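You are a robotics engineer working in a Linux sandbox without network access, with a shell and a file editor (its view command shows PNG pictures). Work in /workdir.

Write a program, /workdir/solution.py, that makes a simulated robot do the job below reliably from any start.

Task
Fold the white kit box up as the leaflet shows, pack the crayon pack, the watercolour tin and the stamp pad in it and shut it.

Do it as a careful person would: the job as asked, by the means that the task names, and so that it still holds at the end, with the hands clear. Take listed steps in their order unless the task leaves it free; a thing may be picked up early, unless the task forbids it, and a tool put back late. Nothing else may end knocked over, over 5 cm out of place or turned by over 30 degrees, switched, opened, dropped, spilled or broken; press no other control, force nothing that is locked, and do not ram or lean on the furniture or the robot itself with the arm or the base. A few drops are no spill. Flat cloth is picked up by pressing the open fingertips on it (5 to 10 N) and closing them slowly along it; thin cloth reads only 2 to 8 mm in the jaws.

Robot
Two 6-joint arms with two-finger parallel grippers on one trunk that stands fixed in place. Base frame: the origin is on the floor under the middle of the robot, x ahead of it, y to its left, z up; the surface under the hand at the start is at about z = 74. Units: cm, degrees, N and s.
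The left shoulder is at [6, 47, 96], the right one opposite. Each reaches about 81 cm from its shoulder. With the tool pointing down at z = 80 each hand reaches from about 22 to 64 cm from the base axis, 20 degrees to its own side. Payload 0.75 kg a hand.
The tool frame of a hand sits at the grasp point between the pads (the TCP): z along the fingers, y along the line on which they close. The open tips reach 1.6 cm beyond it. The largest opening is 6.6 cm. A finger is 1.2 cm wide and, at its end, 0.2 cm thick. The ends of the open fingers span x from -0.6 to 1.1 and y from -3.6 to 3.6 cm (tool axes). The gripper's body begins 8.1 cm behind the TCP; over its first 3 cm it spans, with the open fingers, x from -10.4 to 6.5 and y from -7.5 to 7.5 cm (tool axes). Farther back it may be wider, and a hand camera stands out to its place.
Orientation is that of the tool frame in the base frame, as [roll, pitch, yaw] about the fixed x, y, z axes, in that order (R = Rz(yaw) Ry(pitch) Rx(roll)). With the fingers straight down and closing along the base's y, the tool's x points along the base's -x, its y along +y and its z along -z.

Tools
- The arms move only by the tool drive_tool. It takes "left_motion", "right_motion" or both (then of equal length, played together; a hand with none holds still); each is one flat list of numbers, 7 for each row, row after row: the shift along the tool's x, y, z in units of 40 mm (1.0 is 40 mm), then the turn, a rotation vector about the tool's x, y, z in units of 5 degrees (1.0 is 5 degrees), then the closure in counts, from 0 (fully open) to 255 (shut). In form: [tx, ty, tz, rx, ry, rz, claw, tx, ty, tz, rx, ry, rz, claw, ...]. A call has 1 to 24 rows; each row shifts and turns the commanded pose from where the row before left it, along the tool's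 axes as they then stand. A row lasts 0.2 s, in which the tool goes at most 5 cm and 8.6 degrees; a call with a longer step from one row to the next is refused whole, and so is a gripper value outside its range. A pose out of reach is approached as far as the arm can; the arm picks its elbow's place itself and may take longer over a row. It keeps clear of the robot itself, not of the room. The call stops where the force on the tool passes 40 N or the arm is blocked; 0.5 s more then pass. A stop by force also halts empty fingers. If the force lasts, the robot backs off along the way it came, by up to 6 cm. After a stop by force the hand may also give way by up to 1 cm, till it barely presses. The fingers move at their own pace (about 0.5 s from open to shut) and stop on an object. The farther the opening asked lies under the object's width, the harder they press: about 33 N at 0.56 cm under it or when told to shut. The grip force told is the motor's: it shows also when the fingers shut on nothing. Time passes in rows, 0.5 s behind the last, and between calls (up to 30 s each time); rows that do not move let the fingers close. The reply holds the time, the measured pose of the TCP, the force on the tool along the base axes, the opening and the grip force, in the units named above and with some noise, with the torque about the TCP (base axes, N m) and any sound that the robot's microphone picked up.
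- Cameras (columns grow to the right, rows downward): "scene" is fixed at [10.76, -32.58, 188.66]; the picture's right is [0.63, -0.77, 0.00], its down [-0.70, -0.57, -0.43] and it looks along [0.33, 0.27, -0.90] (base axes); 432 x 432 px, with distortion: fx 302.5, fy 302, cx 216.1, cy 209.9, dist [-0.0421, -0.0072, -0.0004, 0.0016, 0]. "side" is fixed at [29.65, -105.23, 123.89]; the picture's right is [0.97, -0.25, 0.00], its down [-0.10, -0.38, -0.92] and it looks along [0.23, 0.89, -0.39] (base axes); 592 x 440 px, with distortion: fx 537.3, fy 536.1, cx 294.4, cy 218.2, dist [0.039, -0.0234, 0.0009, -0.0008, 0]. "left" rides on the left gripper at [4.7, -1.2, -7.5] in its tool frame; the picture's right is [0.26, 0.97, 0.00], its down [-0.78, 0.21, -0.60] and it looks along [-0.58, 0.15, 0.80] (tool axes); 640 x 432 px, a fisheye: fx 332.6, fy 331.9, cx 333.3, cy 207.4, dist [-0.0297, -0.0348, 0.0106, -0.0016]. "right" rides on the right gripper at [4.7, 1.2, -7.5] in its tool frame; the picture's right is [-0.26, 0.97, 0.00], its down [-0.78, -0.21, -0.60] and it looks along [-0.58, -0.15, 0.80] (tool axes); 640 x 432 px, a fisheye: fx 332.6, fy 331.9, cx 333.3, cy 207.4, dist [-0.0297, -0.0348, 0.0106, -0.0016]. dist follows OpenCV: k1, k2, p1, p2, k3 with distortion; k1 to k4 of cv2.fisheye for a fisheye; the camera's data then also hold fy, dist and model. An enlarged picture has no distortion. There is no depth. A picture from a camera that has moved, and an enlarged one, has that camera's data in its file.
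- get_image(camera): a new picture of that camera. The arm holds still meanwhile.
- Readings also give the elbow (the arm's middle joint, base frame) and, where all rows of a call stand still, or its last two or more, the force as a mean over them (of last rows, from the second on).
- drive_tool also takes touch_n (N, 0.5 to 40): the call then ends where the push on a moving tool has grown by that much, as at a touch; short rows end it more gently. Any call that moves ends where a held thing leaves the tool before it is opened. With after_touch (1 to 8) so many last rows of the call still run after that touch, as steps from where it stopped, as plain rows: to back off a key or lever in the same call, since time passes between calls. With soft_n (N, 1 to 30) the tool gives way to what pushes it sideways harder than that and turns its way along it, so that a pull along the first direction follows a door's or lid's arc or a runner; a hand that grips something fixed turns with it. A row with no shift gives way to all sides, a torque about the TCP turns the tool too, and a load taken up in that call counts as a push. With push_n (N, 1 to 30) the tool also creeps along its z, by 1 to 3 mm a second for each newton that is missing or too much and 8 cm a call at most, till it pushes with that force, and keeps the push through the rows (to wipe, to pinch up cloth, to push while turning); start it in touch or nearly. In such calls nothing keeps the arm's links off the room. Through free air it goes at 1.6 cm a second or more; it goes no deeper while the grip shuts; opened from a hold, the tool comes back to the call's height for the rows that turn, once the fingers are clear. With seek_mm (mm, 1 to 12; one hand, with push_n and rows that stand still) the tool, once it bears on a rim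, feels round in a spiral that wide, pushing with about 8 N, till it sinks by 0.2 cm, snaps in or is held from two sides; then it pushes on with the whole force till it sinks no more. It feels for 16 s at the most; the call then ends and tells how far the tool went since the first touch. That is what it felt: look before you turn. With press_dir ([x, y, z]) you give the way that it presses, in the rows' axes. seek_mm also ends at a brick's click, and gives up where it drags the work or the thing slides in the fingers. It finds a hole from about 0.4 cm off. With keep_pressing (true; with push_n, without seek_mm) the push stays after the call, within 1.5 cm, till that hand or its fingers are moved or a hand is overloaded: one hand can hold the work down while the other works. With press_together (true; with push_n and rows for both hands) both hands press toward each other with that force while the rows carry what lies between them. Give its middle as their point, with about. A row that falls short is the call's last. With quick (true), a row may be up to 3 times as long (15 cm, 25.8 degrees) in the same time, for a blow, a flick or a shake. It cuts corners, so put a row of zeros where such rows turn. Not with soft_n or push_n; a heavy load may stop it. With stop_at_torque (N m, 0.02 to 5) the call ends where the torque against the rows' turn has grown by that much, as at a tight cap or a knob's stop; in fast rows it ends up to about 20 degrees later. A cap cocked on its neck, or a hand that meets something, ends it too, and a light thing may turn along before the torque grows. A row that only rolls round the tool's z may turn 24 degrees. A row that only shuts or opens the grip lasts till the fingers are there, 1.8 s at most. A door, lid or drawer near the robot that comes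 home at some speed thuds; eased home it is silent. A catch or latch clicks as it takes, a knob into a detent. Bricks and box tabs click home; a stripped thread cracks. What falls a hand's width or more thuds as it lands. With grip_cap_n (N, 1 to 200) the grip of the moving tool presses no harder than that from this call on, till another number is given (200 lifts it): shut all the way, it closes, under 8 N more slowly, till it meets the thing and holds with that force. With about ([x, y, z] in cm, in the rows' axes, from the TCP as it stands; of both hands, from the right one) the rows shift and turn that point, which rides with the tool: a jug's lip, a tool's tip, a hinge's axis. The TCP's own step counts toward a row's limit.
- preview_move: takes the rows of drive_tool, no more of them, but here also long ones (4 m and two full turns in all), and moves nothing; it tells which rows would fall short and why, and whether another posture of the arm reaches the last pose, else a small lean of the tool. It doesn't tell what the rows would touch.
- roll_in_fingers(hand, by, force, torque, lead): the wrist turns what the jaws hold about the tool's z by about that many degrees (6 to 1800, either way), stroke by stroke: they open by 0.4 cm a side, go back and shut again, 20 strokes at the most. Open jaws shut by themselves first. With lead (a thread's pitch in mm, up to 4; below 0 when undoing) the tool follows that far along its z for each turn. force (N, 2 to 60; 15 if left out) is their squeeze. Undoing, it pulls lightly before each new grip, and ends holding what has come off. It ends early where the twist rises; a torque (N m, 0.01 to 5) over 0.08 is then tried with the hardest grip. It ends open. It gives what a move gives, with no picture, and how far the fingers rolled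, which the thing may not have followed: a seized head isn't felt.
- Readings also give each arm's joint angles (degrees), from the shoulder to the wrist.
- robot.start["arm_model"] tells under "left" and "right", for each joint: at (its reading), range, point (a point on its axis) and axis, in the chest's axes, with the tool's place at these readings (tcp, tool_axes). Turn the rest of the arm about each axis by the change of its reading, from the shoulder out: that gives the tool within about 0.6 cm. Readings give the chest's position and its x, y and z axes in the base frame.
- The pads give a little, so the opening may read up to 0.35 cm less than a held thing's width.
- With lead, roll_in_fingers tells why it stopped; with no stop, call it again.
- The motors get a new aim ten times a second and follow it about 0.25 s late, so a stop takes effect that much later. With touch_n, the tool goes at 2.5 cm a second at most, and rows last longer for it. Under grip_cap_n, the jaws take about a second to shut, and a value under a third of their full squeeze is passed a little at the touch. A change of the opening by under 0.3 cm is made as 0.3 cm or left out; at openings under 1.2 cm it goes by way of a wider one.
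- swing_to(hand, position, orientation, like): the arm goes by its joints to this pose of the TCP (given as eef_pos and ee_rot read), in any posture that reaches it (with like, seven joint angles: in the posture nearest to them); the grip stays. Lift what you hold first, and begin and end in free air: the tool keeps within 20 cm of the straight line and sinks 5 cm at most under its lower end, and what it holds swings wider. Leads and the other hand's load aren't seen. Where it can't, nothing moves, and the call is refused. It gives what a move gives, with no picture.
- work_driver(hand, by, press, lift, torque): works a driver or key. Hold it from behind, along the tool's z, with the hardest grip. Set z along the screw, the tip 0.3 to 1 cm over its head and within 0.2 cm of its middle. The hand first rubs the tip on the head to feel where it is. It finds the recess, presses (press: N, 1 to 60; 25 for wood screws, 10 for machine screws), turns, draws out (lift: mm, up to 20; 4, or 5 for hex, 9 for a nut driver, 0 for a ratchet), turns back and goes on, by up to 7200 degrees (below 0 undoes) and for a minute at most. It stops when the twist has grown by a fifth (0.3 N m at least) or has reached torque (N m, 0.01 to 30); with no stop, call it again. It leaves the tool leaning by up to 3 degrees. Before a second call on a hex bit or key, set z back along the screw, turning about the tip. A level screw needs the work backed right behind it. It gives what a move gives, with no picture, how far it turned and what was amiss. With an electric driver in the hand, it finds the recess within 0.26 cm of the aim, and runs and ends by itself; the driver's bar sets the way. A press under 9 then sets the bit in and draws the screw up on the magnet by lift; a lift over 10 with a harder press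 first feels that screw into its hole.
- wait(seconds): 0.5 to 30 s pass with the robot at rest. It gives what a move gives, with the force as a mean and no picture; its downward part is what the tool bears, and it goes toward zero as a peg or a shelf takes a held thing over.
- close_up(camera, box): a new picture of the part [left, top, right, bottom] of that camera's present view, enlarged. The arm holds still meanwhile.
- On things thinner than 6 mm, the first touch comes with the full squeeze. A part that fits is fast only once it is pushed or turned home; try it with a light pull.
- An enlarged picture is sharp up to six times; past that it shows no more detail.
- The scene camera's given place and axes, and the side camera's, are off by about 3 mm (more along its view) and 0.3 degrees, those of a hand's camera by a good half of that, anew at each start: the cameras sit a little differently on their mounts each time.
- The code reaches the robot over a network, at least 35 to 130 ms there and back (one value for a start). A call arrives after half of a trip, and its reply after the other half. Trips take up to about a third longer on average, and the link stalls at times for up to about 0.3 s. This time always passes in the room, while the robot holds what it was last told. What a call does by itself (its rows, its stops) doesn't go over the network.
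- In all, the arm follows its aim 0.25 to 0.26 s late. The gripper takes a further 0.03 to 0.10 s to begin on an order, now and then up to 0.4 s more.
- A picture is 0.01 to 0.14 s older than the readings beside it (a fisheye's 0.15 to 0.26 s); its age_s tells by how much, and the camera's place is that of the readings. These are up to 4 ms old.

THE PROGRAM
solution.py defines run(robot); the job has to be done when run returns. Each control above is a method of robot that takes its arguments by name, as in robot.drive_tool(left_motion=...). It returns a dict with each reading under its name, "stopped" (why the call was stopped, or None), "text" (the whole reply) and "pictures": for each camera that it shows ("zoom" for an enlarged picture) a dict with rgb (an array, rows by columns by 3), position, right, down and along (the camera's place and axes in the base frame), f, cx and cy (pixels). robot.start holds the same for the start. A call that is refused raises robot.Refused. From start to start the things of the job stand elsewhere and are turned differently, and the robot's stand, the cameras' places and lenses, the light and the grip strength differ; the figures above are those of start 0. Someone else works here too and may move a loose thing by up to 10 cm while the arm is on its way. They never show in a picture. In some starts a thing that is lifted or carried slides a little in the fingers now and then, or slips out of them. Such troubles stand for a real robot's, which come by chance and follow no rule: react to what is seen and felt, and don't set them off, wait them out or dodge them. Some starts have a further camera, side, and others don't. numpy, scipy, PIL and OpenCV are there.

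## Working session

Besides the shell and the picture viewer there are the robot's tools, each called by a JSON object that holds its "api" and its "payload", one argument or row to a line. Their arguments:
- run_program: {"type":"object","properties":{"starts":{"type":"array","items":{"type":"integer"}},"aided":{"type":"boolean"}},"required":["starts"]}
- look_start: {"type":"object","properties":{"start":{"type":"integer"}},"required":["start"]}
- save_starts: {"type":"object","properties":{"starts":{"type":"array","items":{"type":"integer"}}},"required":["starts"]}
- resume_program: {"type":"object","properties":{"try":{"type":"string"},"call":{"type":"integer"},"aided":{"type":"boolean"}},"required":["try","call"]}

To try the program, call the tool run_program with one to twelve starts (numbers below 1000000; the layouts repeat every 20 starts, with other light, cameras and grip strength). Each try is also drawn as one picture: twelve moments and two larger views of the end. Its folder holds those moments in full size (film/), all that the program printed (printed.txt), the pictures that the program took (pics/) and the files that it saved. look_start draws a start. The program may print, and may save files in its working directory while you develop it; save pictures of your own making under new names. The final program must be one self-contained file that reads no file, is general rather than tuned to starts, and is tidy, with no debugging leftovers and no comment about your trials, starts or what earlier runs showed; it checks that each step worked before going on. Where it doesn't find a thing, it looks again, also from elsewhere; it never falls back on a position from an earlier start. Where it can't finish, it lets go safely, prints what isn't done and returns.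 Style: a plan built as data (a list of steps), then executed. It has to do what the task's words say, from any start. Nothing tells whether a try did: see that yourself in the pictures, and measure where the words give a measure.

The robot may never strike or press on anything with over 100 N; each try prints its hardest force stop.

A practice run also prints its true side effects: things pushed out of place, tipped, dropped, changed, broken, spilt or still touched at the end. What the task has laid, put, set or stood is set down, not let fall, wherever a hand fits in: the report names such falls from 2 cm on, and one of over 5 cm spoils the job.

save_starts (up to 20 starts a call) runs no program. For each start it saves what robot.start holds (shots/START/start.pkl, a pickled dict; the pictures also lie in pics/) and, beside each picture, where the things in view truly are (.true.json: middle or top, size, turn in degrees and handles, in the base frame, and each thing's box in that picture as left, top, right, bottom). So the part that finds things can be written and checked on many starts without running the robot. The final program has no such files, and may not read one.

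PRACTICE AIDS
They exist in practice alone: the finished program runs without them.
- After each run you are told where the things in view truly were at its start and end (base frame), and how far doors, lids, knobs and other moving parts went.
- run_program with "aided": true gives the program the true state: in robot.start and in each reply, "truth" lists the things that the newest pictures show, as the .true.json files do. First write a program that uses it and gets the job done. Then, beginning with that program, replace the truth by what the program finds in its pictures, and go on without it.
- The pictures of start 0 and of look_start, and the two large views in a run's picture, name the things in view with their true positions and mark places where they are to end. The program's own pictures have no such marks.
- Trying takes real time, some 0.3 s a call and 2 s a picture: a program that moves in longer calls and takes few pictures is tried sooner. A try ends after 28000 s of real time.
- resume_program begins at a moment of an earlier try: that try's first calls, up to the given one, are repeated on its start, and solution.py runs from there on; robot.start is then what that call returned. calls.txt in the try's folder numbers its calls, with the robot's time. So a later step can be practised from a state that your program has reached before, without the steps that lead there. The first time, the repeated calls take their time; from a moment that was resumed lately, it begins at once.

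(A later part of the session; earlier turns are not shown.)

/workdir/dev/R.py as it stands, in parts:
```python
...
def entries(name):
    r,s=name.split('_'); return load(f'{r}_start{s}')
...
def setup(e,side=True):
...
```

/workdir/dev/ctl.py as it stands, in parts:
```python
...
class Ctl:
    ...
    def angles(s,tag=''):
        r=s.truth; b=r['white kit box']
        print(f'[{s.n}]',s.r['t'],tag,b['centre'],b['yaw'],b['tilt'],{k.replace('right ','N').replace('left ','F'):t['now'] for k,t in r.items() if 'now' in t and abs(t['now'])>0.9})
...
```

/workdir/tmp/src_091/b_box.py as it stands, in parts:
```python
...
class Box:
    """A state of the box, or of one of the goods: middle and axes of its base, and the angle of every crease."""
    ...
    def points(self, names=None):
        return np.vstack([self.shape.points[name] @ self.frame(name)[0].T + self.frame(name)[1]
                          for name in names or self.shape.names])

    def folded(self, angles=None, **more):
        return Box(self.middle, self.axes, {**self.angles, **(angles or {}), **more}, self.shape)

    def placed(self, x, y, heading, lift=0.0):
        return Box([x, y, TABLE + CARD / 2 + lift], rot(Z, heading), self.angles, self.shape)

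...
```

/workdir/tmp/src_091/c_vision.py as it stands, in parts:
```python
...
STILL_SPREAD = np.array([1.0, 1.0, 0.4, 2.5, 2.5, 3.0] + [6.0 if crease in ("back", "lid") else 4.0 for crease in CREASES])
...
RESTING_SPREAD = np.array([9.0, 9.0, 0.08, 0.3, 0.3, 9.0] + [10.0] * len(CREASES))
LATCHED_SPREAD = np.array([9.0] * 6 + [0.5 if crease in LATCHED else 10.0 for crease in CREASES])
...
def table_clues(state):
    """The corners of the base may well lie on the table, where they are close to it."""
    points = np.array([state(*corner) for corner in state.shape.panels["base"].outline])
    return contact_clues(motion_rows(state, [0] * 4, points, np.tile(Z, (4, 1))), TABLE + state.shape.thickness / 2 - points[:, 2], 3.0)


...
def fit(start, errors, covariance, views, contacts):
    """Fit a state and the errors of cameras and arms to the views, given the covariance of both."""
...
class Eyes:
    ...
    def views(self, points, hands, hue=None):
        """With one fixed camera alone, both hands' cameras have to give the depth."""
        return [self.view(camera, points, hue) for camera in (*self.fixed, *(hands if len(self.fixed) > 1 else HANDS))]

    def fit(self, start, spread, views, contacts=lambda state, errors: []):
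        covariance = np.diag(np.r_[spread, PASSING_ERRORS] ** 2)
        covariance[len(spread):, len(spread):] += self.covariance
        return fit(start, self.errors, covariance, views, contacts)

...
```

View /workdir/runs/092_start27/film.png

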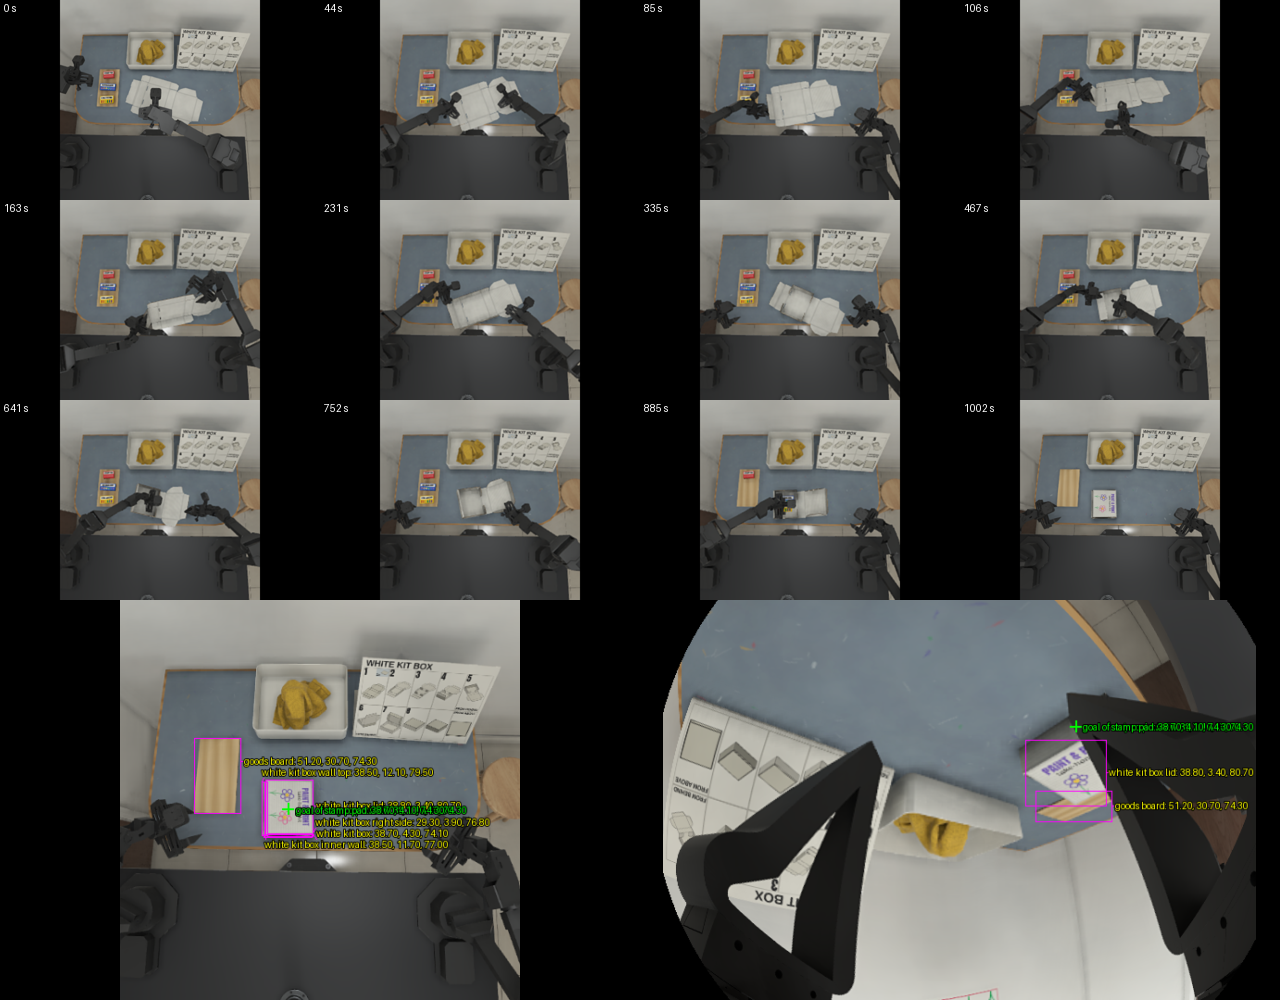

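```bash
cd /workdir; for s in 28 32 35; do echo "-- $s"; sed -n '/== .*shut the lid/,$p' runs/092_start$s/out.txt | cut -c1-200 | sed 's/NW=.*FBE=[0-9]*//' | tail -n +6; done
```

```text
-- 28
[717] 961s span_back: [38.3  2.4 74.1] th 2 up [-0. -0.] back=89 lid=50 NBE=93 NW=110 | L [-0.3  7.6  5.4] e[-0.1 -0.1 -0. ] F[ 3 -2 20] w0.0 | R [ 0.3 -6.3  6.3] e[ 0.2 -0.   0. ] F[ 0 -1 -4] w6.58
  ~721 go back=88 lid=50 flap=57  L [-0.2 13.6 16.6] e [ 0.1 -0.   0.1] [ 0. -0. -5.]
[725] 969s approach: [38.3  2.4 74.1] th 2 up [-0. -0.] NW=101 | R [ 0.4 -6.1  6.7] e[0.3 0.2 0.3] F[ 1  0 -3] w6.58 ## off [ 0.  -0.1  0. ] 0d NW+9
  ~730 go back=86 lid=55 flap=107  L [-0.   3.3 14.4] e [0.1 0.2 0.1] [1. 2. 7.]
  ~733 go back=86 lid=76 flap=99  L [0.  5.6 9.6] e [ 0.2  0.2 -0.1] [1. 1. 4.]
  ~736 go back=87 lid=82 flap=97  L [0.1 5.9 8.1] e [ 0.2  0.1 -0.1] [1. 0. 4.]
  ~739 go back=87 lid=83 flap=100  L [0.2 5.9 7.7] e [ 0.4 -0.2  0.7] [ 1.  0. 11.]
  ~742 go back=87 lid=83 flap=93  L [0.  5.6 7.3] e [ 0.1 -0.2  0.4] [-6.  5.  4.]
  ~745 go back=87 lid=84 flap=93  L [0.1 5.4 7.5] e [ 0.5 -0.8  2. ] [-3.  4. 30.]
shut the lid: the lid jams
[759] 1001s <lambda>: [38.7  3.8 74.1] th 2 up [ 0. -0.] top=88 inner=91 lid=84 flap=92 NBE=99 ## off [-0.1 -0.1  0. ] 0d top-8 inner+9 flap+13 NW+6
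[763] 1007s approach: [38.7  3.9 74.1] th 2 up [0. 0.]  ## off [-0.1 -0.1  0. ] 0d top-8 inner+9 flap+12
[771] 1016s approach: [38.7  3.9 74.1] th 2 up [0. 0.] back=86 | L [-0.1  7.1  5.7] e[-0.1 -0.1 -0.1] F[ 1 -1 19] w0.0 ## off [-0.1  0.1  0. ] 0d top-8 inner+9 flap+11
[776] 1022s span_back: [38.7  3.8 74.1] th 2 up [0. 0.] NBE=89 FBE=89 | L [-0.1  7.6  5.5] e[-0.1 -0.1 -0.1] F[ 1 -1 19] w0.0 | R [ 0.  -6.1  6.1] e[ 0.  -0.1 -0.2] F[ 0 -2 -4] w6.59 ## off [-0.1 -0.1
  ~780 go back=82 lid=60 flap=64  L [-0.3 13.2 16.3] e [ 0.1  0.1 -0.1] [ 0. -1. -6.]
[784] 1028s approach: [38.7  4.4 74.2] th 2 up [-0. -0.] back=82 lid=59 flap=84 | L [-0.1  8.6 11.5] e[ 0.  -0.  -0.1] F[-6  7  2] w4.65 | R [ 0.1 -6.7  6.5] e[0.1 0.1 0.1] F[ 2  0 -5] w6.6 ## off [-0
[788] 1032s approach: [38.7  4.5 74.1] th 2 up [-0. -0.] flap=64 | R [ 0.1 -6.7  6.6] e[0.2 0.1 0.2] F[ 2 -2 -4] w6.59 ## off [-0.   0.1  0. ] 0d top-8 inner+9 flap+9 NBE+10 NW-20 FBE+6
  ~793 go back=81 lid=59 flap=72  L [ 0.   4.2 14.7] e [0.4 0.3 1. ] [-6. 15. 16.]
shut the lid: the lid jams
[807] 1053s <lambda>: [38.9  3.  74.1] th 3 up [0. 0.] back=48 lid=47 NBE=97 FW=110 ## off [-0.  0. -0.] 0d top-7 inner+10
[811] 1062s approach: [38.9  3.  74.1] th 3 up [0. 0.] FBE=88 FW=102 ## off [-0.  0.  0.] 0d top-8 inner+9
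[819] 1071s approach: [38.9  3.  74.2] th 3 up [ 0. -0.] NBE=89 FW=109 | L [-0.   7.4  5.7] e[-0.1 -0.1 -0.1] F[ 3 -4 19] w0.0 ## off [-0.1  0.1 -0. ] 0d top-8 inner+9 NBE+8
[824] 1077s span_back: [38.8  3.  74.2] th 2 up [ 0. -0.] back=86 lid=56 NW=111 FW=102 | L [-0.   7.6  5.5] e[-0.1 -0.1 -0.1] F[ 2 -4 19] w0.0 | R [ 0.1 -6.4  6.2] e[ 0.2 -0.1 -0.1] F[ 1 -2 -5] w6.59 
  ~828 go back=84 lid=57 flap=64  L [ 0.2 13.5 16.4] e [ 0.2  0.1 -0.1] [ 0. -0. -6.]
[832] 1084s approach: [38.8  3.5 74.1] th 3 up [0. 0.] back=82 lid=58 NW=101 | R [ 0.1 -6.7  6.6] e[0.3 0.1 0.2] F[ 2  0 -4] w6.59 ## off [-0.  0. -0.] 0d top-8 inner+9 NBE+8 NW+11 FW+7
  ~838 go back=82 lid=59 flap=98  L [ 0.2  3.4 14.4] e [0.3 0.  0.5] [-1.  5.  9.]
  ~841 go back=86 lid=76 flap=93  L [0.1 5.9 9.6] e [ 0.1  0.1 -0. ] [ 1. -0.  4.]
  ~844 go back=87 lid=82 flap=93  L [0.1 6.3 8.2] e [ 0.1  0.  -0. ] [ 1. -1.  5.]
  ~847 go back=87 lid=84 flap=93  L [0.3 6.3 7.6] e [ 0.3 -0.2  0.6] [-1. -1. 11.]
  ~850 go back=87 lid=83 flap=93  L [0.1 5.7 7.4] e [ 0.1 -0.1  0.5] [-6.  6.  1.]
  ~853 go back=87 lid=83 flap=93  L [0.1 5.6 7.5] e [ 0.5 -0.7  1.9] [-4.  5. 31.]
shut the lid: the lid jams
[867] 1116s <lambda>: [39.1  5.  74.1] th 2 up [-0.  0.] top=90 inner=89 back=85 lid=83 flap=93 NBE=97 ## off [-0.1  0.1  0. ] 0d top-10 inner+11 flap+14 NW+7 FW+8
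[871] 1125s approach: [39.1  5.  74.1] th 2 up [0. 0.] NBE=89 ## off [-0.1 -0.1  0. ] 0d top-10 inner+11 flap+14 NBE+8 NW+7 FW+8
[878] 1131s take: [39.5  4.5 74.1] th 3 up [-0.  0.] lid=95 flap=84 near=91 FW=109 | L [-9.4  0.1  5.4] e[ 0.6 -0.8  2.2] F[-5 14 24] w0.2 ## off [-0. -0. -0.] 0d top-11 inner+10 flap+23 NBE+7 NW+7
[887] 1142s bring: [40.1  2.1 74.1] th 1 up [-0.  0.] NBE=97 FW=101 ## off [-0.  0.  0.] 0d top-10 inner+10 flap+22 NW+7 FW+8
[891] 1146s approach: [40.1  2.1 74.1] th 1 up [-0.  0.]  ## off [-0.  -0.1  0. ] 1d top-10 inner+10 flap+23 NW+7 FW+8
[899] 1156s approach: [40.1  2.1 74.2] th 2 up [ 0. -0.]  | L [-0.1  7.3  5.7] e[ 0.  -0.  -0.1] F[ 6 -6 17] w0.0 ## off [-0.   0.1 -0.1] 0d top-11 inner+10 flap+23 NW+7 FW+8
[904] 1161s span_back: [40.   2.1 74.1] th 1 up [-0. -0.] NBE=90 NW=108 | L [-0.   7.7  5.5] e[ 0.  -0.  -0.1] F[ 5 -4 18] w0.0 | R [ 0.  -6.2  6.1] e[ 0.   0.  -0.1] F[-1  0 -5] w6.58 ## off [ 0.  0.
  ~908 go back=88 lid=95 flap=84  L [ 0.2 13.7 16.5] e [0.2 0.1 0. ] [-0. -0. -6.]
[912] 1168s approach: [40.   2.3 74.1] th 2 up [-0.  0.]  | R [ 0.1 -6.2  6.3] e[0.1 0.2 0.1] F[ 1  0 -5] w6.59 ## off [-0. -0.  0.] 0d top-11 inner+10 flap+19 NBE+7 FW+8
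  ~917 go back=88 lid=95 flap=84  L [-0.   7.6  6.7] e [ 0.  -0.  -0.2] [-7.  5.  2.]
  ~920 go back=88 lid=95 flap=84  L [0.1 7.7 5.3] e [ 0.1  0.  -0.1] [ 2. -1.  3.]
  ~923 go back=89 lid=94 flap=85  L [0.1 7.2 3.9] e [ 0.1  0.1 -0. ] [1. 0. 6.]
  ~926 go back=89 lid=93 flap=85  L [0.1 7.2 3.9] e [ 0.1  0.1 -0. ] [1. 0. 5.]
  ~931 go back=89 lid=93 flap=86  L [0.1 7.3 3.9] e [ 0.1  0.2 -0.1] [-1.  1. 14.]
  ~935 go back=88 lid=95 flap=85  L [ 0.  11.2  8.2] e [ 0.1 -0.  -0. ] [ 7. -4. -6.]
[944] 1206s carry_out: [40.1  2.2 74.1] th 1 up [-0.  0.] NBE=97 NW=101 ## off [-0.   0.1  0. ] 0d top-10 inner+10 NW+7 FW+8
== mark 19 call 944 t 1206
END [40.1  2.3 74.1] th 2 up [-0. -0.] front=90 top=80 inner=100 back=87 lid=96 flap=87 near=90 NFE=90 NBE=97  FW=109 real 2480
-- 32
[726] 937s span_back: [38.6  3.  74.1] th 2 up [ 0. -0.] back=88 lid=50 | L [0.1 7.5 5.6] e[-0.  -0.1 -0. ] F[ 3 -5 18] w0.0 | R [-0.2 -6.2  6.3] e[ 0.1 -0.   0.1] F[ 0 -1 -4] w6.61
  ~730 go back=88 lid=49 flap=56  L [-0.1 13.3 16.5] e [ 0.   0.1 -0.2] [-1. -0. -5.]
[734] 944s approach: [38.5  3.1 74.1] th 2 up [-0. -0.]  | R [-0.1 -6.1  6.6] e[0.2 0.1 0.4] F[ 2  0 -3] w6.58
  ~739 go back=85 lid=53 flap=96  L [-0.4  2.9 14.5] e [-0.   0.2 -0.1] [-2.  4.  5.]
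  ~742 go back=86 lid=74 flap=94  L [-0.4  5.4  9.7] e [0.2 0.1 0. ] [1. 0. 4.]
  ~745 go back=86 lid=79 flap=93  L [-0.4  5.9  8.2] e [0.2 0.1 0.1] [ 2. -1.  4.]
  ~748 go back=87 lid=83 flap=93  L [-0.4  6.   7.1] e [ 0.2 -0.   0.2] [1. 0. 6.]
  ~751 go back=87 lid=83 flap=93  L [-0.3  5.9  7.3] e [ 0.1 -0.1  0.4] [-7.  6.  0.]
  ~754 go back=87 lid=84 flap=93  L [-0.3  5.8  6.9] e [ 0.4 -0.6  1.4] [-1.  4. 25.]
shut the lid: the lid jams
[768] 976s <lambda>: [38.9  4.1 74.1] th 1 up [-0.  0.] back=75 lid=83 flap=93 ## off [-0.4 -0.3  0.1] 0d lid+13 flap-37
[772] 982s approach: [38.9  4.1 74.1] th 1 up [0. 0.]  ## off [-0.3 -0.4  0. ] 0d lid+14 flap-39
[780] 991s approach: [38.9  4.1 74.2] th 2 up [ 0. -0.]  | L [0.2 7.4 5.7] e[ 0.  -0.2 -0. ] F[ 5 -6 18] w0.0 ## off [-0.3 -0.3 -0. ] 0d lid+16 flap-39
[785] 997s span_back: [38.9  4.2 74.2] th 1 up [ 0. -0.] back=87 near=92 NBE=89 FBE=89 | L [-0.3  7.1  5.7] e[-0.  -0.2 -0. ] F[ 3 -4 19] w0.0 | R [-0.5 -6.2  6. ] e[ 0.1  0.  -0.1] F[ 0 -1 -5] w6.61 
  ~789 go back=87 lid=83 flap=93  L [-0.4 13.  16.6] e [ 0.1  0.2 -0. ] [-2. -0. -5.]
[793] 1004s approach: [38.9  4.2 74.1] th 2 up [0. 0.]  | R [-0.3 -6.1  6.3] e[0.3 0.1 0.2] F[ 2  1 -5] w6.61 ## off [-0.3 -0.3  0. ] 0d flap-15
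  ~798 go back=87 lid=83 flap=93  L [-0.3  7.5  6.9] e [-0.1  0.1 -0. ] [-6.  6.  3.]
  ~801 go back=87 lid=87 flap=91  L [-0.2  7.4  5.7] e [ 0.1 -0.1  0.2] [ 2. -2.  4.]
  ~804 go back=88 lid=93 flap=87  L [-0.1  6.8  4.1] e [0.2 0.  0.1] [ 1. -0.  5.]
  ~807 go back=88 lid=93 flap=87  L [-0.2  6.8  4. ] e [ 0.1  0.  -0. ] [ 1. -1.  4.]
  ~812 go back=89 lid=93 flap=87  L [-0.2  7.   3.5] e [-0.   0.3 -0.5] [ 1. -1. 11.]
  ~816 go back=88 lid=94 flap=86  L [-0.3 10.8  7.9] e [ 0.  -0.1 -0. ] [ 7. -5. -6.]
[825] 1041s carry_out: [38.9  4.2 74.1] th 1 up [-0.  0.] lid=94 flap=86 NBE=93 FBE=93 ## off [-0.3 -0.3  0. ] 1d NW+8
== mark 19 call 825 t 1041
END [38.6  3.9 74.1] th 1 up [-0. -0.] front=90 top=80 inner=100 back=88 lid=96 flap=87 near=90 NFE=90 NBE=93  FW=99 real 2141
-- 35
[722] 915s span_back: [38.8  2.6 74.1] th 3 up [0. 0.] back=89 lid=49 NBE=93 | L [-0.4  7.8  5.7] e[-0.3 -0.1 -0.1] F[-1  0 22] w0.0 | R [-0.2 -6.2  6.3] e[0.1 0.1 0.1] F[ 0 -2 -4] w6.59
  ~726 go back=89 lid=49 flap=58  L [-0.4 13.7 16.8] e [ 0.1  0.2 -0. ] [-1. -0. -4.]
[730] 922s approach: [38.8  2.6 74.1] th 3 up [ 0. -0.]  | R [ 0.  -6.1  6.5] e[0.2 0.2 0.4] F[ 1  0 -4] w6.59
  ~736 go back=87 lid=52 flap=98  L [ 0.   3.  14.1] e [ 0.2  0.  -0.2] [1. 1. 7.]
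  ~739 go back=87 lid=72 flap=96  L [0.1 5.5 9.5] e [ 0.3  0.2 -0.2] [ 0. -0.  4.]
  ~742 go back=87 lid=78 flap=96  L [0.  5.9 7.9] e [ 0.3  0.2 -0.3] [2. 1. 4.]
  ~745 go back=87 lid=83 flap=93  L [0.1 6.1 6.8] e [ 0.3  0.1 -0.2] [ 1. -0.  4.]
  ~748 go back=87 lid=83 flap=93  L [-0.1  7.1  6.9] e [ 0.1 -0.2  0. ] [-6.  6.  1.]
  ~751 go back=88 lid=88 flap=90  L [-0.1  7.3  5.3] e [ 0.1 -0.1 -0.2] [ 1. -2.  3.]
  ~754 go back=88 lid=94 flap=86  L [-0.   6.8  3.9] e [ 0.2  0.1 -0.1] [1. 0. 4.]
  ~757 go back=88 lid=94 flap=86  L [0.  6.8 3.8] e [ 0.2  0.1 -0.2] [0. 0. 3.]
  ~762 go back=89 lid=94 flap=86  L [-0.   6.9  3.5] e [ 0.2  0.2 -0.3] [ 0.  0. 12.]
  ~766 go back=88 lid=95 flap=85  L [-0.  10.9  8. ] e [0.2 0.  0.1] [ 6. -5. -4.]
[775] 968s carry_out: [38.9  2.7 74.1] th 2 up [-0.  0.] back=87 lid=95 flap=85 NBE=96
== mark 19 call 775 t 968
END [38.7  2.4 74.1] th 2 up [-0.  0.] front=90 top=80 inner=100 back=87 lid=96 flap=87 near=90 NFE=90 NBE=96  FW=100 real 2031
```

```bash
cd /workdir; cat src/b_box.py | sed -n 1,110p; grep -n "def hand_solids" -A32 src/a_geometry.py; grep -n "def tool_at" -B8 -A8 src/a_geometry.py
```

```text
# ---------------------------------------------------------------- the box
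# The flat blank has axes u and v: the base lies at the origin, the front wall toward +v, the lid
# toward -v, the "near" side toward -u. Every other panel hangs on its parent by a crease.

CARD = 0.27
Panel = namedtuple("Panel", "parent pivot axis outline")


def mirrored(half):
    return half + [(-u, v) for u, v in half[::-1]]


def blank_panels():
    panels = {
        "base": Panel(None, (0, 0), (1, 0), mirrored([(9.4, -8.15), (9.4, 8.15)])),
        "front": Panel("base", (0, 8.15), (1, 0), mirrored([(9.4, 8.15), (9.4, 13.46)])),
        "top": Panel("front", (0, 13.46), (1, 0), mirrored([(9.1, 13.46), (9.1, 14.12)])),
        "inner": Panel("top", (0, 14.12), (1, 0), mirrored([(9.1, 14.12), (8.87, 19.3)])),
        "back": Panel("base", (0, -8.15), (-1, 0), mirrored([(9.3, -8.15), (9.3, -13.47)])),
        "lid": Panel("back", (0, -13.47), (-1, 0), mirrored([(8.95, -13.47), (8.95, -28.75)])),
        "flap": Panel("lid", (0, -28.75), (-1, 0), mirrored([(8.56, -28.75), (7.3, -33.42)]))}
    side = [(9.4, -7.85), (14.72, -7.85), (14.72, 7.85), (9.4, 7.85)]
    ear = [(9.65, 7.82), (14.54, 7.82), (14.54, 11.8), (13.5, 13.86), (9.65, 13.86)]
    wing = [(8.95, -14.0), (10.7, -14.9), (12.1, -16.5), (13.5, -19.1), (13.5, -26.35), (8.95, -28.1)]
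    for name, s in (("near", -1), ("far", 1)):
        panels[name] = Panel("base", (9.4 * s, 0), (0, -s), [(u * s, v) for u, v in side])
        for end, t in (("front", 1), ("back", -1)):
            panels[f"{name} {end} ear"] = Panel(name, (0, 7.82 * t), (t, 0), [(u * s, v * t) for u, v in ear])
        panels[f"{name} wing"] = Panel("lid", (8.95 * s, 0), (0, -s), [(u * s, v) for u, v in wing])
    return panels


class Shape:
    """Flat convex panels joined by creases. Their borders are cut into stretches for the eyes to find."""

    def __init__(self, panels, thickness):
        self.panels, self.thickness, self.names = panels, thickness, list(panels)
        self.rims = np.zeros((len(panels), 6, 3))  # the half planes that bound each panel
        self.points, stretches = {}, []
        for index, (name, panel) in enumerate(panels.items()):
            ring, rim_points = np.array([(u, v, 0.0) for u, v in panel.outline]), []
            for side, (a, b) in enumerate(zip(ring, np.roll(ring, -1, 0))):
                outward = unit(np.cross(b - a, Z))
                outward *= np.sign(outward @ (a - ring.mean(0)))
                self.rims[index, side] = *outward[:2], -outward @ a
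                count = round(np.linalg.norm(b - a) / 3.2 + 0.15)
                stretches += [(index, outward, a + np.outer((i + np.linspace(0.12, 0.88, 5)) / count, b - a))
                              for i in range(count)]
                rim_points.append(along(a, b, 1.0)[:-1])
            grid = corners(*(along(low, high, 1.8) for low, high in zip(ring.min(0)[:2], ring.max(0))), [0])
            self.points[name] = np.vstack([*rim_points, grid[self.contain(grid)[index]]])
        self.owner, self.outward, self.stretches = map(np.array, zip(*stretches))
        self.joined = self.contain(self.stretches[:, 2] + 0.05 * self.outward) | (thickness == 0)
        self.carried = np.array([[self.hangs_on(name, crease) for crease in self.names[1:]] for name in self.names])

    def contain(self, points):
        """For each panel, which points of the flat layout lie on it."""
        return (points[..., :2] @ self.rims[:, :, :2].transpose(0, 2, 1) + self.rims[:, None, :, 2] <= 0).all(-1)

    def hangs_on(self, name, crease):
        return name is not None and (name == crease or self.hangs_on(self.panels[name].parent, crease))


BLANK = Shape(blank_panels(), CARD)
CREASES = BLANK.names[1:]
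WINGS, FRONT_EARS, BACK_EARS = ([f"near {part}", f"far {part}"] for part in ("wing", "front ear", "back ear"))
LATCHED = {"front": 90, "top": 80, "inner": 100, "near": 89, "far": 89, **dict.fromkeys(FRONT_EARS, 90)}


def side_of(panel):
    return -1 if panel.startswith("near") else 1


class Box:
    """A state of the box, or of one of the goods: middle and axes of its base, and the angle of every crease."""

    def __init__(self, middle, axes, angles=None, shape=BLANK):
        self.middle, self.axes, self.shape = np.array(middle, float), axes, shape
        self.angles = {**dict.fromkeys(shape.names[1:], 0.0), **(angles or {})}
        self.frames = {"base": (axes, self.middle)}

    def __call__(self, u, v, z=0.0):
        return self.point("base", u, v, z)

    @property
    def heading(self):
        return np.degrees(np.arctan2(self.axes[1, 0], self.axes[0, 0]))

    @property
    def place(self):
        return self.middle[0], self.middle[1], self.heading

    @property
    def tilt(self):
        return np.degrees(np.arccos(min(self.axes[2, 2], 1.0)))

    @property
    def latched(self):
        return self.angles["top"] > 75

    def frame(self, name):
        """Axes and origin that take flat coordinates on a panel into the room."""
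        if name not in self.frames:
            panel = self.shape.panels[name]
            axes, origin = self.frame(panel.parent)
            turn, pivot = rot([*panel.axis, 0], self.angles[name]), np.array([*panel.pivot, 0.0])
            self.frames[name] = axes @ turn, origin + axes @ (pivot - turn @ pivot)
        return self.frames[name]
172:def hand_solids(hand, opening):
173-    """Convex parts of a hand in its tool frame: the two fingers, then the body and the cameras."""
174-    finger = FINGER + [0, opening / 2, 0]
175-    camera = 1.2 * MIRROR[hand]
176-    return [solid(part) for part in (
177-        finger, finger * [1, -1, 1],
178-        corners([-3.2, 1.6], [-7.5, 7.5], [-7.2, -10.6]),
179-        corners([-3.2, 3.2], [-3.0, 3.0], [-10.6, -23.0]),
180-        corners([-11.2, -6.3], [-2.2, 2.2], [-9.8, -14.0]),
181-        corners([3.9, 6.4], [camera - 1.1, camera + 1.1], [-7.2, -9.6]))]
182-
183-
184-WHOLE_HAND, BODY_ONLY = slice(None), slice(2, None)
185-
186-
187-def hand_points(hand, pose, parts=WHOLE_HAND):
188-    solids = hand_solids(hand, round(pose.opening * 4) / 4)[parts]
189-    return np.vstack([part.points for part in solids]) @ pose.R.T + pose.p
190-
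191-
192-def hand_gap(hand, pose, points, parts=WHOLE_HAND):
193-    """About how far the nearest of some points is from a hand; negative inside it."""
194-    local = (points - pose.p) @ pose.R
195-    return min((local @ part.planes[:, :3].T + part.planes[:, 3]).max(1).min()
196-               for part in hand_solids(hand, round(pose.opening * 4) / 4)[parts])
197-
198-
199-def forearm_points(hand, pose):
200-    choices = postures(hand, pose)
201-    return along(*forward(hand, choices[0])[2:], 3.0) if choices else pose.p[None]
202-
203-
204-def arms_gap(poses):
89-        return self._replace(opening=opening)
90-
91-    def toward(self, other, share):
92-        turn = from_rotvec(to_rotvec(self.R.T @ other.R) * share)
93-        return Pose(self.p + (other.p - self.p) * share, self.R @ turn,
94-                    self.opening + (other.opening - self.opening) * share)
95-
96-
97:def tool_at(point, axes, opening=0.0, spot=TIP):
98-    """The pose that puts a spot of the tool, by default the fingertips' middle, at a point."""
99-    return Pose(np.asarray(point, float) - axes @ spot, axes, opening)
100-
101-
102-def tool_axes(pointing, closing):
103-    z = unit(pointing)
104-    y = unit(closing - z * (closing @ z))
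105-    return np.column_stack([np.cross(y, z), y, z])
```

```bash
cd /workdir; cat dev/R.py; sed -n 120,200p dev/hook.py
```

```text
"""replay single logged looks with the present sources: python3 dev/R.py RUN_START N (draws); or from R import *"""
import sys; sys.path.insert(0,'/workdir/dev')
from V import *
def thaw(x):
    if isinstance(x,tuple) and x and isinstance(x[0],str) and x[0]=='Box': return Box(*x[1:4])
    return x
def entries(name):
    r,s=name.split('_'); return load(f'{r}_start{s}')
FIX={}
class Rob3(Rob):
    def get(s,cam):
        have=[p for c,p,_ in s.e['shots'] if c==cam]; i=min(s.used.get(cam,0),len(have)-1); s.used[cam]=i+1
        return {'pictures':{cam:{**have[i],'rgb':cv2.imread(s.e['dir']+'/'+have[i]['rgb'])[...,::-1].copy()}}}
    def close_up(s,camera,box): return s.get(camera)
    def get_image(s,camera): return s.get(camera)
def setup(e,side=True):
    if e['dir'] not in FIX: FIX[e['dir']]=pickle.load(open(e['dir']+'/marks.pkl','rb'))[0]['cams']
    rob=Rob3(e); rob.used={}; rob.start['pictures']={k:v for k,v in FIX[e['dir']].items() if side or k!='side'}
    arms=Arms(rob); eyes=Eyes(arms); vars(eyes).update({k:thaw(v) for k,v in e['eyes'].items()})
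    for h in HANDS: arms.arm[h].error=eyes.errors[SLOTS[h]]
    fit0=eyes.fit_box
    def spy(expected,spread,views,*a): r=fit0(expected,spread,views,*a); eyes.last=r,views; return r
    eyes.fit_box=spy
    return eyes
def look(e,expected=None,before=None):
    eyes=setup(e); hands=[h for h in e['hands'] if any(c==h for c,_,_ in e['shots'])]
    if before: eyes.box=before
    return eyes.find_box(expected or Box(*e['expected']),hands,[Grip(*g) for g in e['grips']],e['lost']),eyes
if __name__=='__main__':
    e=next(e for e in entries(sys.argv[1]) if e['n']==int(sys.argv[2])); true=Box(*e['true'])
    got,eyes=look(e,true if os.environ.get('FROM_TRUE') else None); F,views=eyes.last
    draw(F.state,views,true=true if os.environ.get('TRUE') else None)
    print(list(SHORT.values())); print('true',np.round(list(true.angles.values()))); print('exp',true.change_to(Box(*e['expected'])).round(1)); print('fit',true.change_to(F.state).round(1)); print(F.seen.round(),F.found.round(),F.score)

_find = Job.find


def goods_truth(goods, t):
    return block(goods).placed(*t['centre'][:2], t['yaw'], t['centre'][2] - goods.size[2] / 2 - TABLE - CARD / 2)


def dev_find(job, goods, expected=None, spread=GOODS_SPREAD):
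    spy = job.arms.robot
    if type(spy.robot).__name__ == 'Fake':
        job.lying[goods] = expected or goods_truth(goods, spy.robot.truth[goods.name]); return job.lying[goods]
    failure, before = None, freeze({k: v for k, v in vars(job.eyes).items() if k in ('errors', 'covariance', 'box', 'white')})
    try: _find(job, goods, expected, spread)
    except Setback as e: failure = e
    t = spy.truth.get(goods.name); true = t and goods_truth(goods, t); F = job.eyes.last[0]; got = F.state
    print(f'[{spy.n}] {spy.t:.0f}s {goods.name}: {np.round(got.middle, 1)} {got.heading:.0f} in box {np.round(job.box.local(got.middle), 1)} {F.found.sum():.0f}/{F.seen.sum():.0f} views {len(spy.shots)}', 'LOST' if failure else '',
          f'tilt {t["tilt"]} fresh {goods.name in spy.fresh} off {np.round(got.middle - true.middle, 1)} {wrap(2 * (got.heading - true.heading)) / 2:.0f}' if t else '', f'w{job.arms.width(LEFT)}', flush=True)
    entry(job, caller='find', goods=goods.name, hands=[LEFT], spread=spread, true=plain(job.box), expected=plain(expected), found=plain(got), eyes=before)
    if failure: raise failure
    return job.lying[goods]


Job.see, Job.find = dev_see, dev_find
STATE = {'step': 0}


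def freeze(x):
    if isinstance(x, Box): return ('Box', x.middle, x.axes, x.angles, next((tuple(g) for g in (TIN, CRAYONS, PAD) if block(g).shape is x.shape), None))
    if isinstance(x, (Pose, Grip)): return (type(x).__name__, *x)
    if isinstance(x, dict): return {(('Goods', *k) if isinstance(k, Goods) else k): freeze(v) for k, v in x.items()}
    return x.copy() if isinstance(x, np.ndarray) else x


def thaw(x):
    if isinstance(x, tuple) and x and isinstance(x[0], str):
        if x[0] == 'Box': return Box(*x[1:4], block(Goods(*x[4])).shape if x[4] else BLANK)
        if x[0] in ('Pose', 'Goods', 'Grip'): return globals()[x[0]](*x[1:])
    if isinstance(x, dict): return {thaw(k): thaw(v) for k, v in x.items()}
    return x


def mark(job, key):
    spy = job.arms.robot
    MARKS[key] = pickle.loads(pickle.dumps(dict(n=spy.n, truth=spy.truth, cams=spy.cams, arm={h: freeze(vars(a)) for h, a in job.arms.arm.items()}, clicks=job.arms.clicks,
                      readings={k: v for k, v in job.arms.readings.items() if k not in ('pictures', 'truth')},
                      job=freeze({k: v for k, v in vars(job).items() if k not in ('arms', 'eyes')}), eyes=freeze({k: v for k, v in vars(job.eyes).items() if k not in ('arms', 'last', 'fixed')}))))
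    print(f'== mark {key} call {spy.n} t {spy.t:.0f}', flush=True)


MARKS = {}


def where():
    tb = sys.exc_info()[2]
    while tb.tb_next: tb = tb.tb_next
    L = tb.tb_frame.f_locals
    print('   ', {k: (np.round(v[-1]) if k == 'q' and v is not None and np.ndim(v) == 2 else v) for k, v in L.items() if k in ('q', 'joints', 'hand', 'needed')}, L['best'][0] if 'best' in L else '')


def run(robot):
    old = sys.stdout; sys.stdout = open('out.txt', 'w'); spy = Spy(robot); t0 = time.time()
    try:
        first = 0
        if RESUME and (robot.start['t'] > 0 or type(robot).__name__ == 'Fake'):
            MARKS.update(pickle.load(open(RESUME[0] + '/marks.pkl', 'rb'))); s = MARKS[RESUME[1]]
            spy.start = {**s['readings'], 'pictures': s['cams']}; job = Job(spy)
            spy.n, spy.truth, spy.cams, job.arms.clicks = s['n'], s['truth'], s['cams'], s['clicks']
            for h in HANDS: vars(job.arms.arm[h]).update(thaw(s['arm'][h]))
            vars(job).update(thaw(s['job'])); vars(job.eyes).update(thaw(s['eyes']))
            for k in [k for k, v in MARKS.items() if v['n'] > s['n']]: del MARKS[k]
            first = RESUME[1] if isinstance(RESUME[1], int) else len(PLAN)
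        else:
            spy.cams = {k: v for k, v in robot.start['pictures'].items() if k in ('scene', 'side')}
            job = Job(spy); start(job)
        for number in range(first, min(len(PLAN), LAST)):
            STATE['step'] = number; mark(job, number); print('==', PLAN[number].name)
            if not carry_out(job, PLAN[number]):
                print('NOT DONE', PLAN[number].name); break
        else:
            if first < min(len(PLAN), LAST): mark(job, min(len(PLAN), LAST))
```

```bash
cd /workdir; cat > tmp/h1.py <<'E'
import sys; sys.path.insert(0,'/workdir/dev')
from R import *
H={'open':dict(back=86,lid=55,flap=60),'ajar':dict(back=87,lid=83,flap=93),'shut':dict(back=88,lid=94,flap=86)}
for name,ns in (('092_27',[804]),('092_32',[768,772,793,825]),('092_28',[759,784,867,887,944]),('092_35',[730,775]),('092_2',[828])):
    E=entries(name)
    for n in ns:
        e=next(e for e in E if e['n']==n); true=Box(*e['true']); out=f"{name} {n} true {true.angles['back']:.0f} {true.angles['lid']:.0f} {true.angles['flap']:.0f}:"
        eyes=setup(e); hands=[h for h in e['hands'] if any(c==h for c,_,_ in e['shots'])]
        exp=Box(*e['expected']); views=eyes.views(exp.points(),hands)
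        spread=np.minimum(np.minimum(STILL_SPREAD,LATCHED_SPREAD),RESTING_SPREAD)
        for k,a in H.items():
            F=eyes.fit(exp.folded(a).placed(*exp.place),spread,views,lambda s,er:[table_clues(s)]); s=F.state
            out+=f" | {k} {F.score:.0f} {F.found.sum()/F.seen.sum():.2f} {s.angles['back']:.0f} {s.angles['lid']:.0f} {s.angles['flap']:.0f}"
        print(out,flush=True)
E
python3 tmp/h1.py
```

```text
092_27 804 true 88 84 92: | open 135 0.59 86 47 64 | ajar 324 0.92 87 85 93 | shut 342 0.92 86 85 89
092_32 768 true 75 83 93: | open 87 0.58 75 63 60 | ajar 283 0.93 86 85 93 | shut 285 0.92 85 86 85
092_32 772 true 76 83 93: | open 167 0.73 75 47 74 | ajar 240 0.98 92 80 93 | shut 261 0.98 91 80 86
092_32 793 true 87 83 93: | open 139 0.68 76 58 60 | ajar 274 1.00 86 85 92 | shut 275 1.00 85 86 88
092_32 825 true 88 94 86: | open 114 0.59 75 45 63 | ajar 289 0.94 88 95 93 | shut 288 0.92 88 96 86
092_28 759 true 87 84 92: | open 90 0.61 87 52 60 | ajar 252 0.90 87 85 90 | shut 257 0.90 87 85 89
092_28 784 true 82 59 84: | open 229 0.98 80 61 57 | ajar 164 0.82 84 76 88 | shut 154 0.78 82 89 92
092_28 867 true 85 83 93: | open 92 0.61 87 52 60 | ajar 253 0.96 86 84 90 | shut 253 0.96 86 85 89
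092_28 887 true 87 95 84: | open 114 0.64 87 55 62 | ajar 285 0.96 88 91 90 | shut 344 0.97 87 96 86
092_28 944 true 87 95 85: | open 118 0.61 86 56 63 | ajar 345 0.97 87 96 93 | shut 345 0.97 87 96 86
092_35 730 true 89 48 58: | open 198 1.00 88 49 58 | ajar 117 0.69 87 88 97 | shut 93 0.64 87 103 86
092_35 775 true 87 95 85: | open 107 0.56 84 45 62 | ajar 296 0.97 86 92 93 | shut 317 0.97 86 96 86
092_2 828 true 88 94 86: | open 171 0.67 88 61 68 | ajar 367 0.98 88 95 94 | shut 353 0.98 88 95 85
```

```bash
cd /workdir; sed -n '/== pack the watercolour/,/== shut the lid/p' runs/091_start10/out.txt | cut -c1-230; echo; sed -n '/== pack the stamp/,/== shut the lid/p' runs/092_start38/out.txt | cut -c1-200
```

```text
== pack the watercolour tin
[663] 882s watercolour tin: [41.7 32.8 74.4] -94 in box [ 4.5 30.5  0.4] 19/26 views 3  tilt 0 fresh True off [ 0.2 -0.4 -0.2] -4 w6.57
[667] 886s watercolour tin: [41.8 32.5 74.4] -91 in box [ 4.6 30.2  0.4] 35/35 views 3  tilt 0 fresh True off [ 0.3 -0.7 -0.2] -1 w6.57
[671] 888s watercolour tin: [42.  32.6 74.3] -94 in box [ 4.8 30.3  0.4] 26/26 views 3  tilt 0 fresh True off [ 0.5 -0.6 -0.3] -4 w6.57
  ~675 jaws moved [0.3 0.  0. ] e [ 0.   0.2 -0.3] z 74.7 w4.96 [-4.  0.  3.]
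[678] 896s pack: [38.4  2.6 74.2] th 3 up [-0.  0.] lid=4 flap=60
[681] 896s watercolour tin: [42.2  1.9 82. ] -87 in box [ 3.7 -0.3  7.9] 26/29 views 3  tilt 0 fresh True off [ 0.1 -0.7 -0.1] -2 w4.96
[692] 906s watercolour tin: [41.8  2.2 74.2] -87 in box [ 3.3 -0.   0. ] 28/28 views 3  tilt 0 fresh True off [-0.  -0.5 -0.1] -1 w5.77
[696] 906s carry_out: [38.5  2.5 74.2] th 3 up [-0. -0.] flap=56
== mark 16 call 696 t 906
== pack the crayon pack
[701] 909s crayon pack: [32.5 32.3 74.4] -85 in box [-5.  30.7  0.2] 23/25 views 3  tilt 0 fresh True off [ 0.2 -0.6 -0.2] -0 w5.77
[705] 912s crayon pack: [32.6 32.3 74.5] -86 in box [-4.9 30.6  0.3] 38/38 views 3  tilt 0 fresh True off [ 0.3 -0.6 -0.1] -1 w6.57
[709] 914s crayon pack: [32.7 32.3 74.5] -88 in box [-4.8 30.6  0.3] 32/32 views 3  tilt 0 fresh True off [ 0.4 -0.6 -0.1] -3 w6.57
  ~713 jaws moved [ 0.3 -0.1  0. ] e [ 0.1  0.1 -0.1] z 74.9 w5.12 [ 1. -2.  3.]
  [714] TXT stopped in row 5 (left hand): the held thing left the tool; the commanded pose is now the measured one
pack the crayon pack: the hand does not hold the crayon pack
[725] 933s <lambda>: [38.5  2.5 74.1] th 3 up [-0.  0.] back=25 lid=9
[730] 935s crayon pack: [33.1 32.5 74.4] -82 in box [-4.3 30.8  0.3] 22/24 views 3  tilt 0 fresh True off [ 0.1 -0.5 -0.2] 1 w6.6
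[734] 938s crayon pack: [33.2 32.5 74.5] -83 in box [-4.2 30.7  0.4] 36/36 views 3  tilt 0 fresh True off [ 0.2 -0.5 -0.1] -0 w6.6
[738] 940s crayon pack: [33.3 32.4 74.5] -85 in box [-4.1 30.7  0.4] 30/30 views 3  tilt 0 fresh True off [ 0.3 -0.6 -0.1] -2 w6.6
  ~742 jaws moved [0.3 0.1 0. ] e [ 0.   0.2 -0.2] z 74.8 w5.12 [-3.  0.  3.]
[745] 948s pack: [38.5  2.5 74.2] th 3 up [-0. -0.] back=22 lid=4 flap=60
[748] 948s crayon pack: [35.5  1.7 82.4] -90 in box [-3.1 -0.1  8.2] 26/26 views 3  tilt 0 fresh True off [ 0.1 -0.5 -0.1] -3 w5.12
[759] 957s crayon pack: [35.2  1.9 74.3] -87 in box [-3.4  0.1  0.1] 28/28 views 3  tilt 0 fresh True off [-0.  -0.5 -0. ] -1 w6.01
[763] 957s carry_out: [38.5  2.5 74.2] th 3 up [-0. -0.] flap=56
== mark 17 call 763 t 957
== pack the stamp pad
[768] 960s stamp pad: [50.9 33.  74.4] -88 in box [13.5 30.5  0.3] 27/36 views 3  tilt 0 fresh True off [ 0.2 -0.6 -0.2] -4 w6.01
[772] 965s stamp pad: [50.9 32.8 74.4] -85 in box [13.5 30.4  0.2] 36/36 views 3  tilt 0 fresh True off [ 0.2 -0.8 -0.2] -1 w6.6
[776] 967s stamp pad: [50.9 32.9 74.3] -85 in box [13.5 30.4  0.2] 32/32 views 3  tilt 0 fresh True off [ 0.2 -0.7 -0.3] -1 w6.6
  ~781 jaws moved [-0.2  0.   0. ] e [-0.  -0.1 -0.3] z 74.8 w5.15 [3. 0. 6.]
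  [782] TXT stopped in row 5 (left hand): the held thing left the tool; the commanded pose is now the measured one
pack the stamp pad: the hand does not hold the stamp pad
[793] 986s <lambda>: [38.5  2.5 74.1] th 3 up [-0.  0.] back=24 lid=9
[798] 988s stamp pad: [50.9 32.9 74.3] -88 in box [13.5 30.4  0.2] 30/36 views 3  tilt 0 fresh True off [ 0.2 -0.5 -0.3] -3 w6.57
[802] 993s stamp pad: [50.9 32.7 74.4] -86 in box [13.5 30.2  0.2] 36/36 views 3  tilt 0 fresh True off [ 0.2 -0.7 -0.2] -1 w6.57
[807] 996s stamp pad: [50.9 32.7 74.3] -86 in box [13.5 30.2  0.2] 32/32 views 3  tilt 0 fresh True off [ 0.2 -0.7 -0.3] -1 w6.57
  ~811 jaws moved [0. 0. 0.] e [-0.1 -0.1 -0.3] z 74.7 w5.15 [3. 0. 5.]
[814] 1004s pack: [38.5  2.5 74.2] th 3 up [ 0. -0.] back=22 flap=60
[817] 1004s stamp pad: [38.6  2.  82.3] -89 in box [0.  0.  8.2] 22/23 views 3  tilt 1 fresh True off [ 0.2 -0.4  0. ] -2 w5.15
[827] 1012s stamp pad: [38.4  2.1 75.7] -88 in box [-0.2  0.2  1.5] 30/30 views 3  tilt 2 fresh True off [ 0.2 -0.4 -0.3] -1 w6.04
[831] 1012s carry_out: [38.5  2.5 74.2] th 3 up [-0. -0.] lid=5 flap=56
== mark 18 call 831 t 1012
== shut the lid

== pack the stamp pad
[648] 863s stamp pad: [53.  32.2 74.6] -89 in box [15.6 29.8  0.3] 22/31 views 3  tilt 0 fresh True off [-0.7  0.2 -0. ] -1 w6.0
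[652] 868s stamp pad: [53.1 32.2 74.5] -88 in box [15.8 29.8  0.3] 35/35 views 3  tilt 0 fresh True off [-0.6  0.2 -0.1] -0 w6.6
[659] 870s stamp pad: [46.5 31.3 74.6] -91 in box [ 9.2 29.1  0.3] 20/24 views 6  tilt 0 fresh True off [-0.6  0.1 -0. ] -2 w6.6
pack the stamp pad: the stamp pad has moved
[669] 880s <lambda>: [38.6  1.5 74.1] th 2 up [-0.  0.] back=23 lid=9 NBE=81
[674] 882s stamp pad: [46.5 31.3 74.6] -91 in box [ 9.3 29.   0.4] 23/31 views 3  tilt 0 fresh True off [-0.6  0.1 -0. ] -2 w6.6
[678] 887s stamp pad: [46.6 31.4 74.5] -90 in box [ 9.3 29.1  0.3] 31/31 views 3  tilt 0 fresh True off [-0.5  0.2 -0.1] -1 w6.6
[683] 890s stamp pad: [46.6 31.4 74.5] -90 in box [ 9.3 29.   0.2] 21/22 views 3  tilt 0 fresh True off [-0.5  0.2 -0.1] -1 w6.6
  ~687 jaws moved [-0.1  0.   0. ] e [ 0.   0.1 -0.3] z 74.7 w5.13 [ 2. -0.  6.]
[690] 898s pack: [38.6  1.5 74.2] th 2 up [ 0. -0.] back=20 flap=62 NBE=92 NW=105 ## off [-0.2  0.3 -0. ] 0d NBE-11
[693] 898s stamp pad: [38.4  2.2 81.2] -89 in box [0.1 0.4 7.1] 20/20 views 3  tilt 0 fresh True off [-0.3  0.2 -0.6] -1 w5.13
[704] 908s stamp pad: [38.3  2.4 75.7] -89 in box [-0.1  0.5  1.5] 30/30 views 3  tilt 2 fresh True off [-0.2  0.4 -0.3] -1 w6.05
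[708] 908s carry_out: [38.6  1.5 74.2] th 2 up [ 0. -0.] lid=4 flap=57 ## off [-0.2  0.4 -0. ] 0d NBE-15
== mark 18 call 708 t 908
== shut the lid
```

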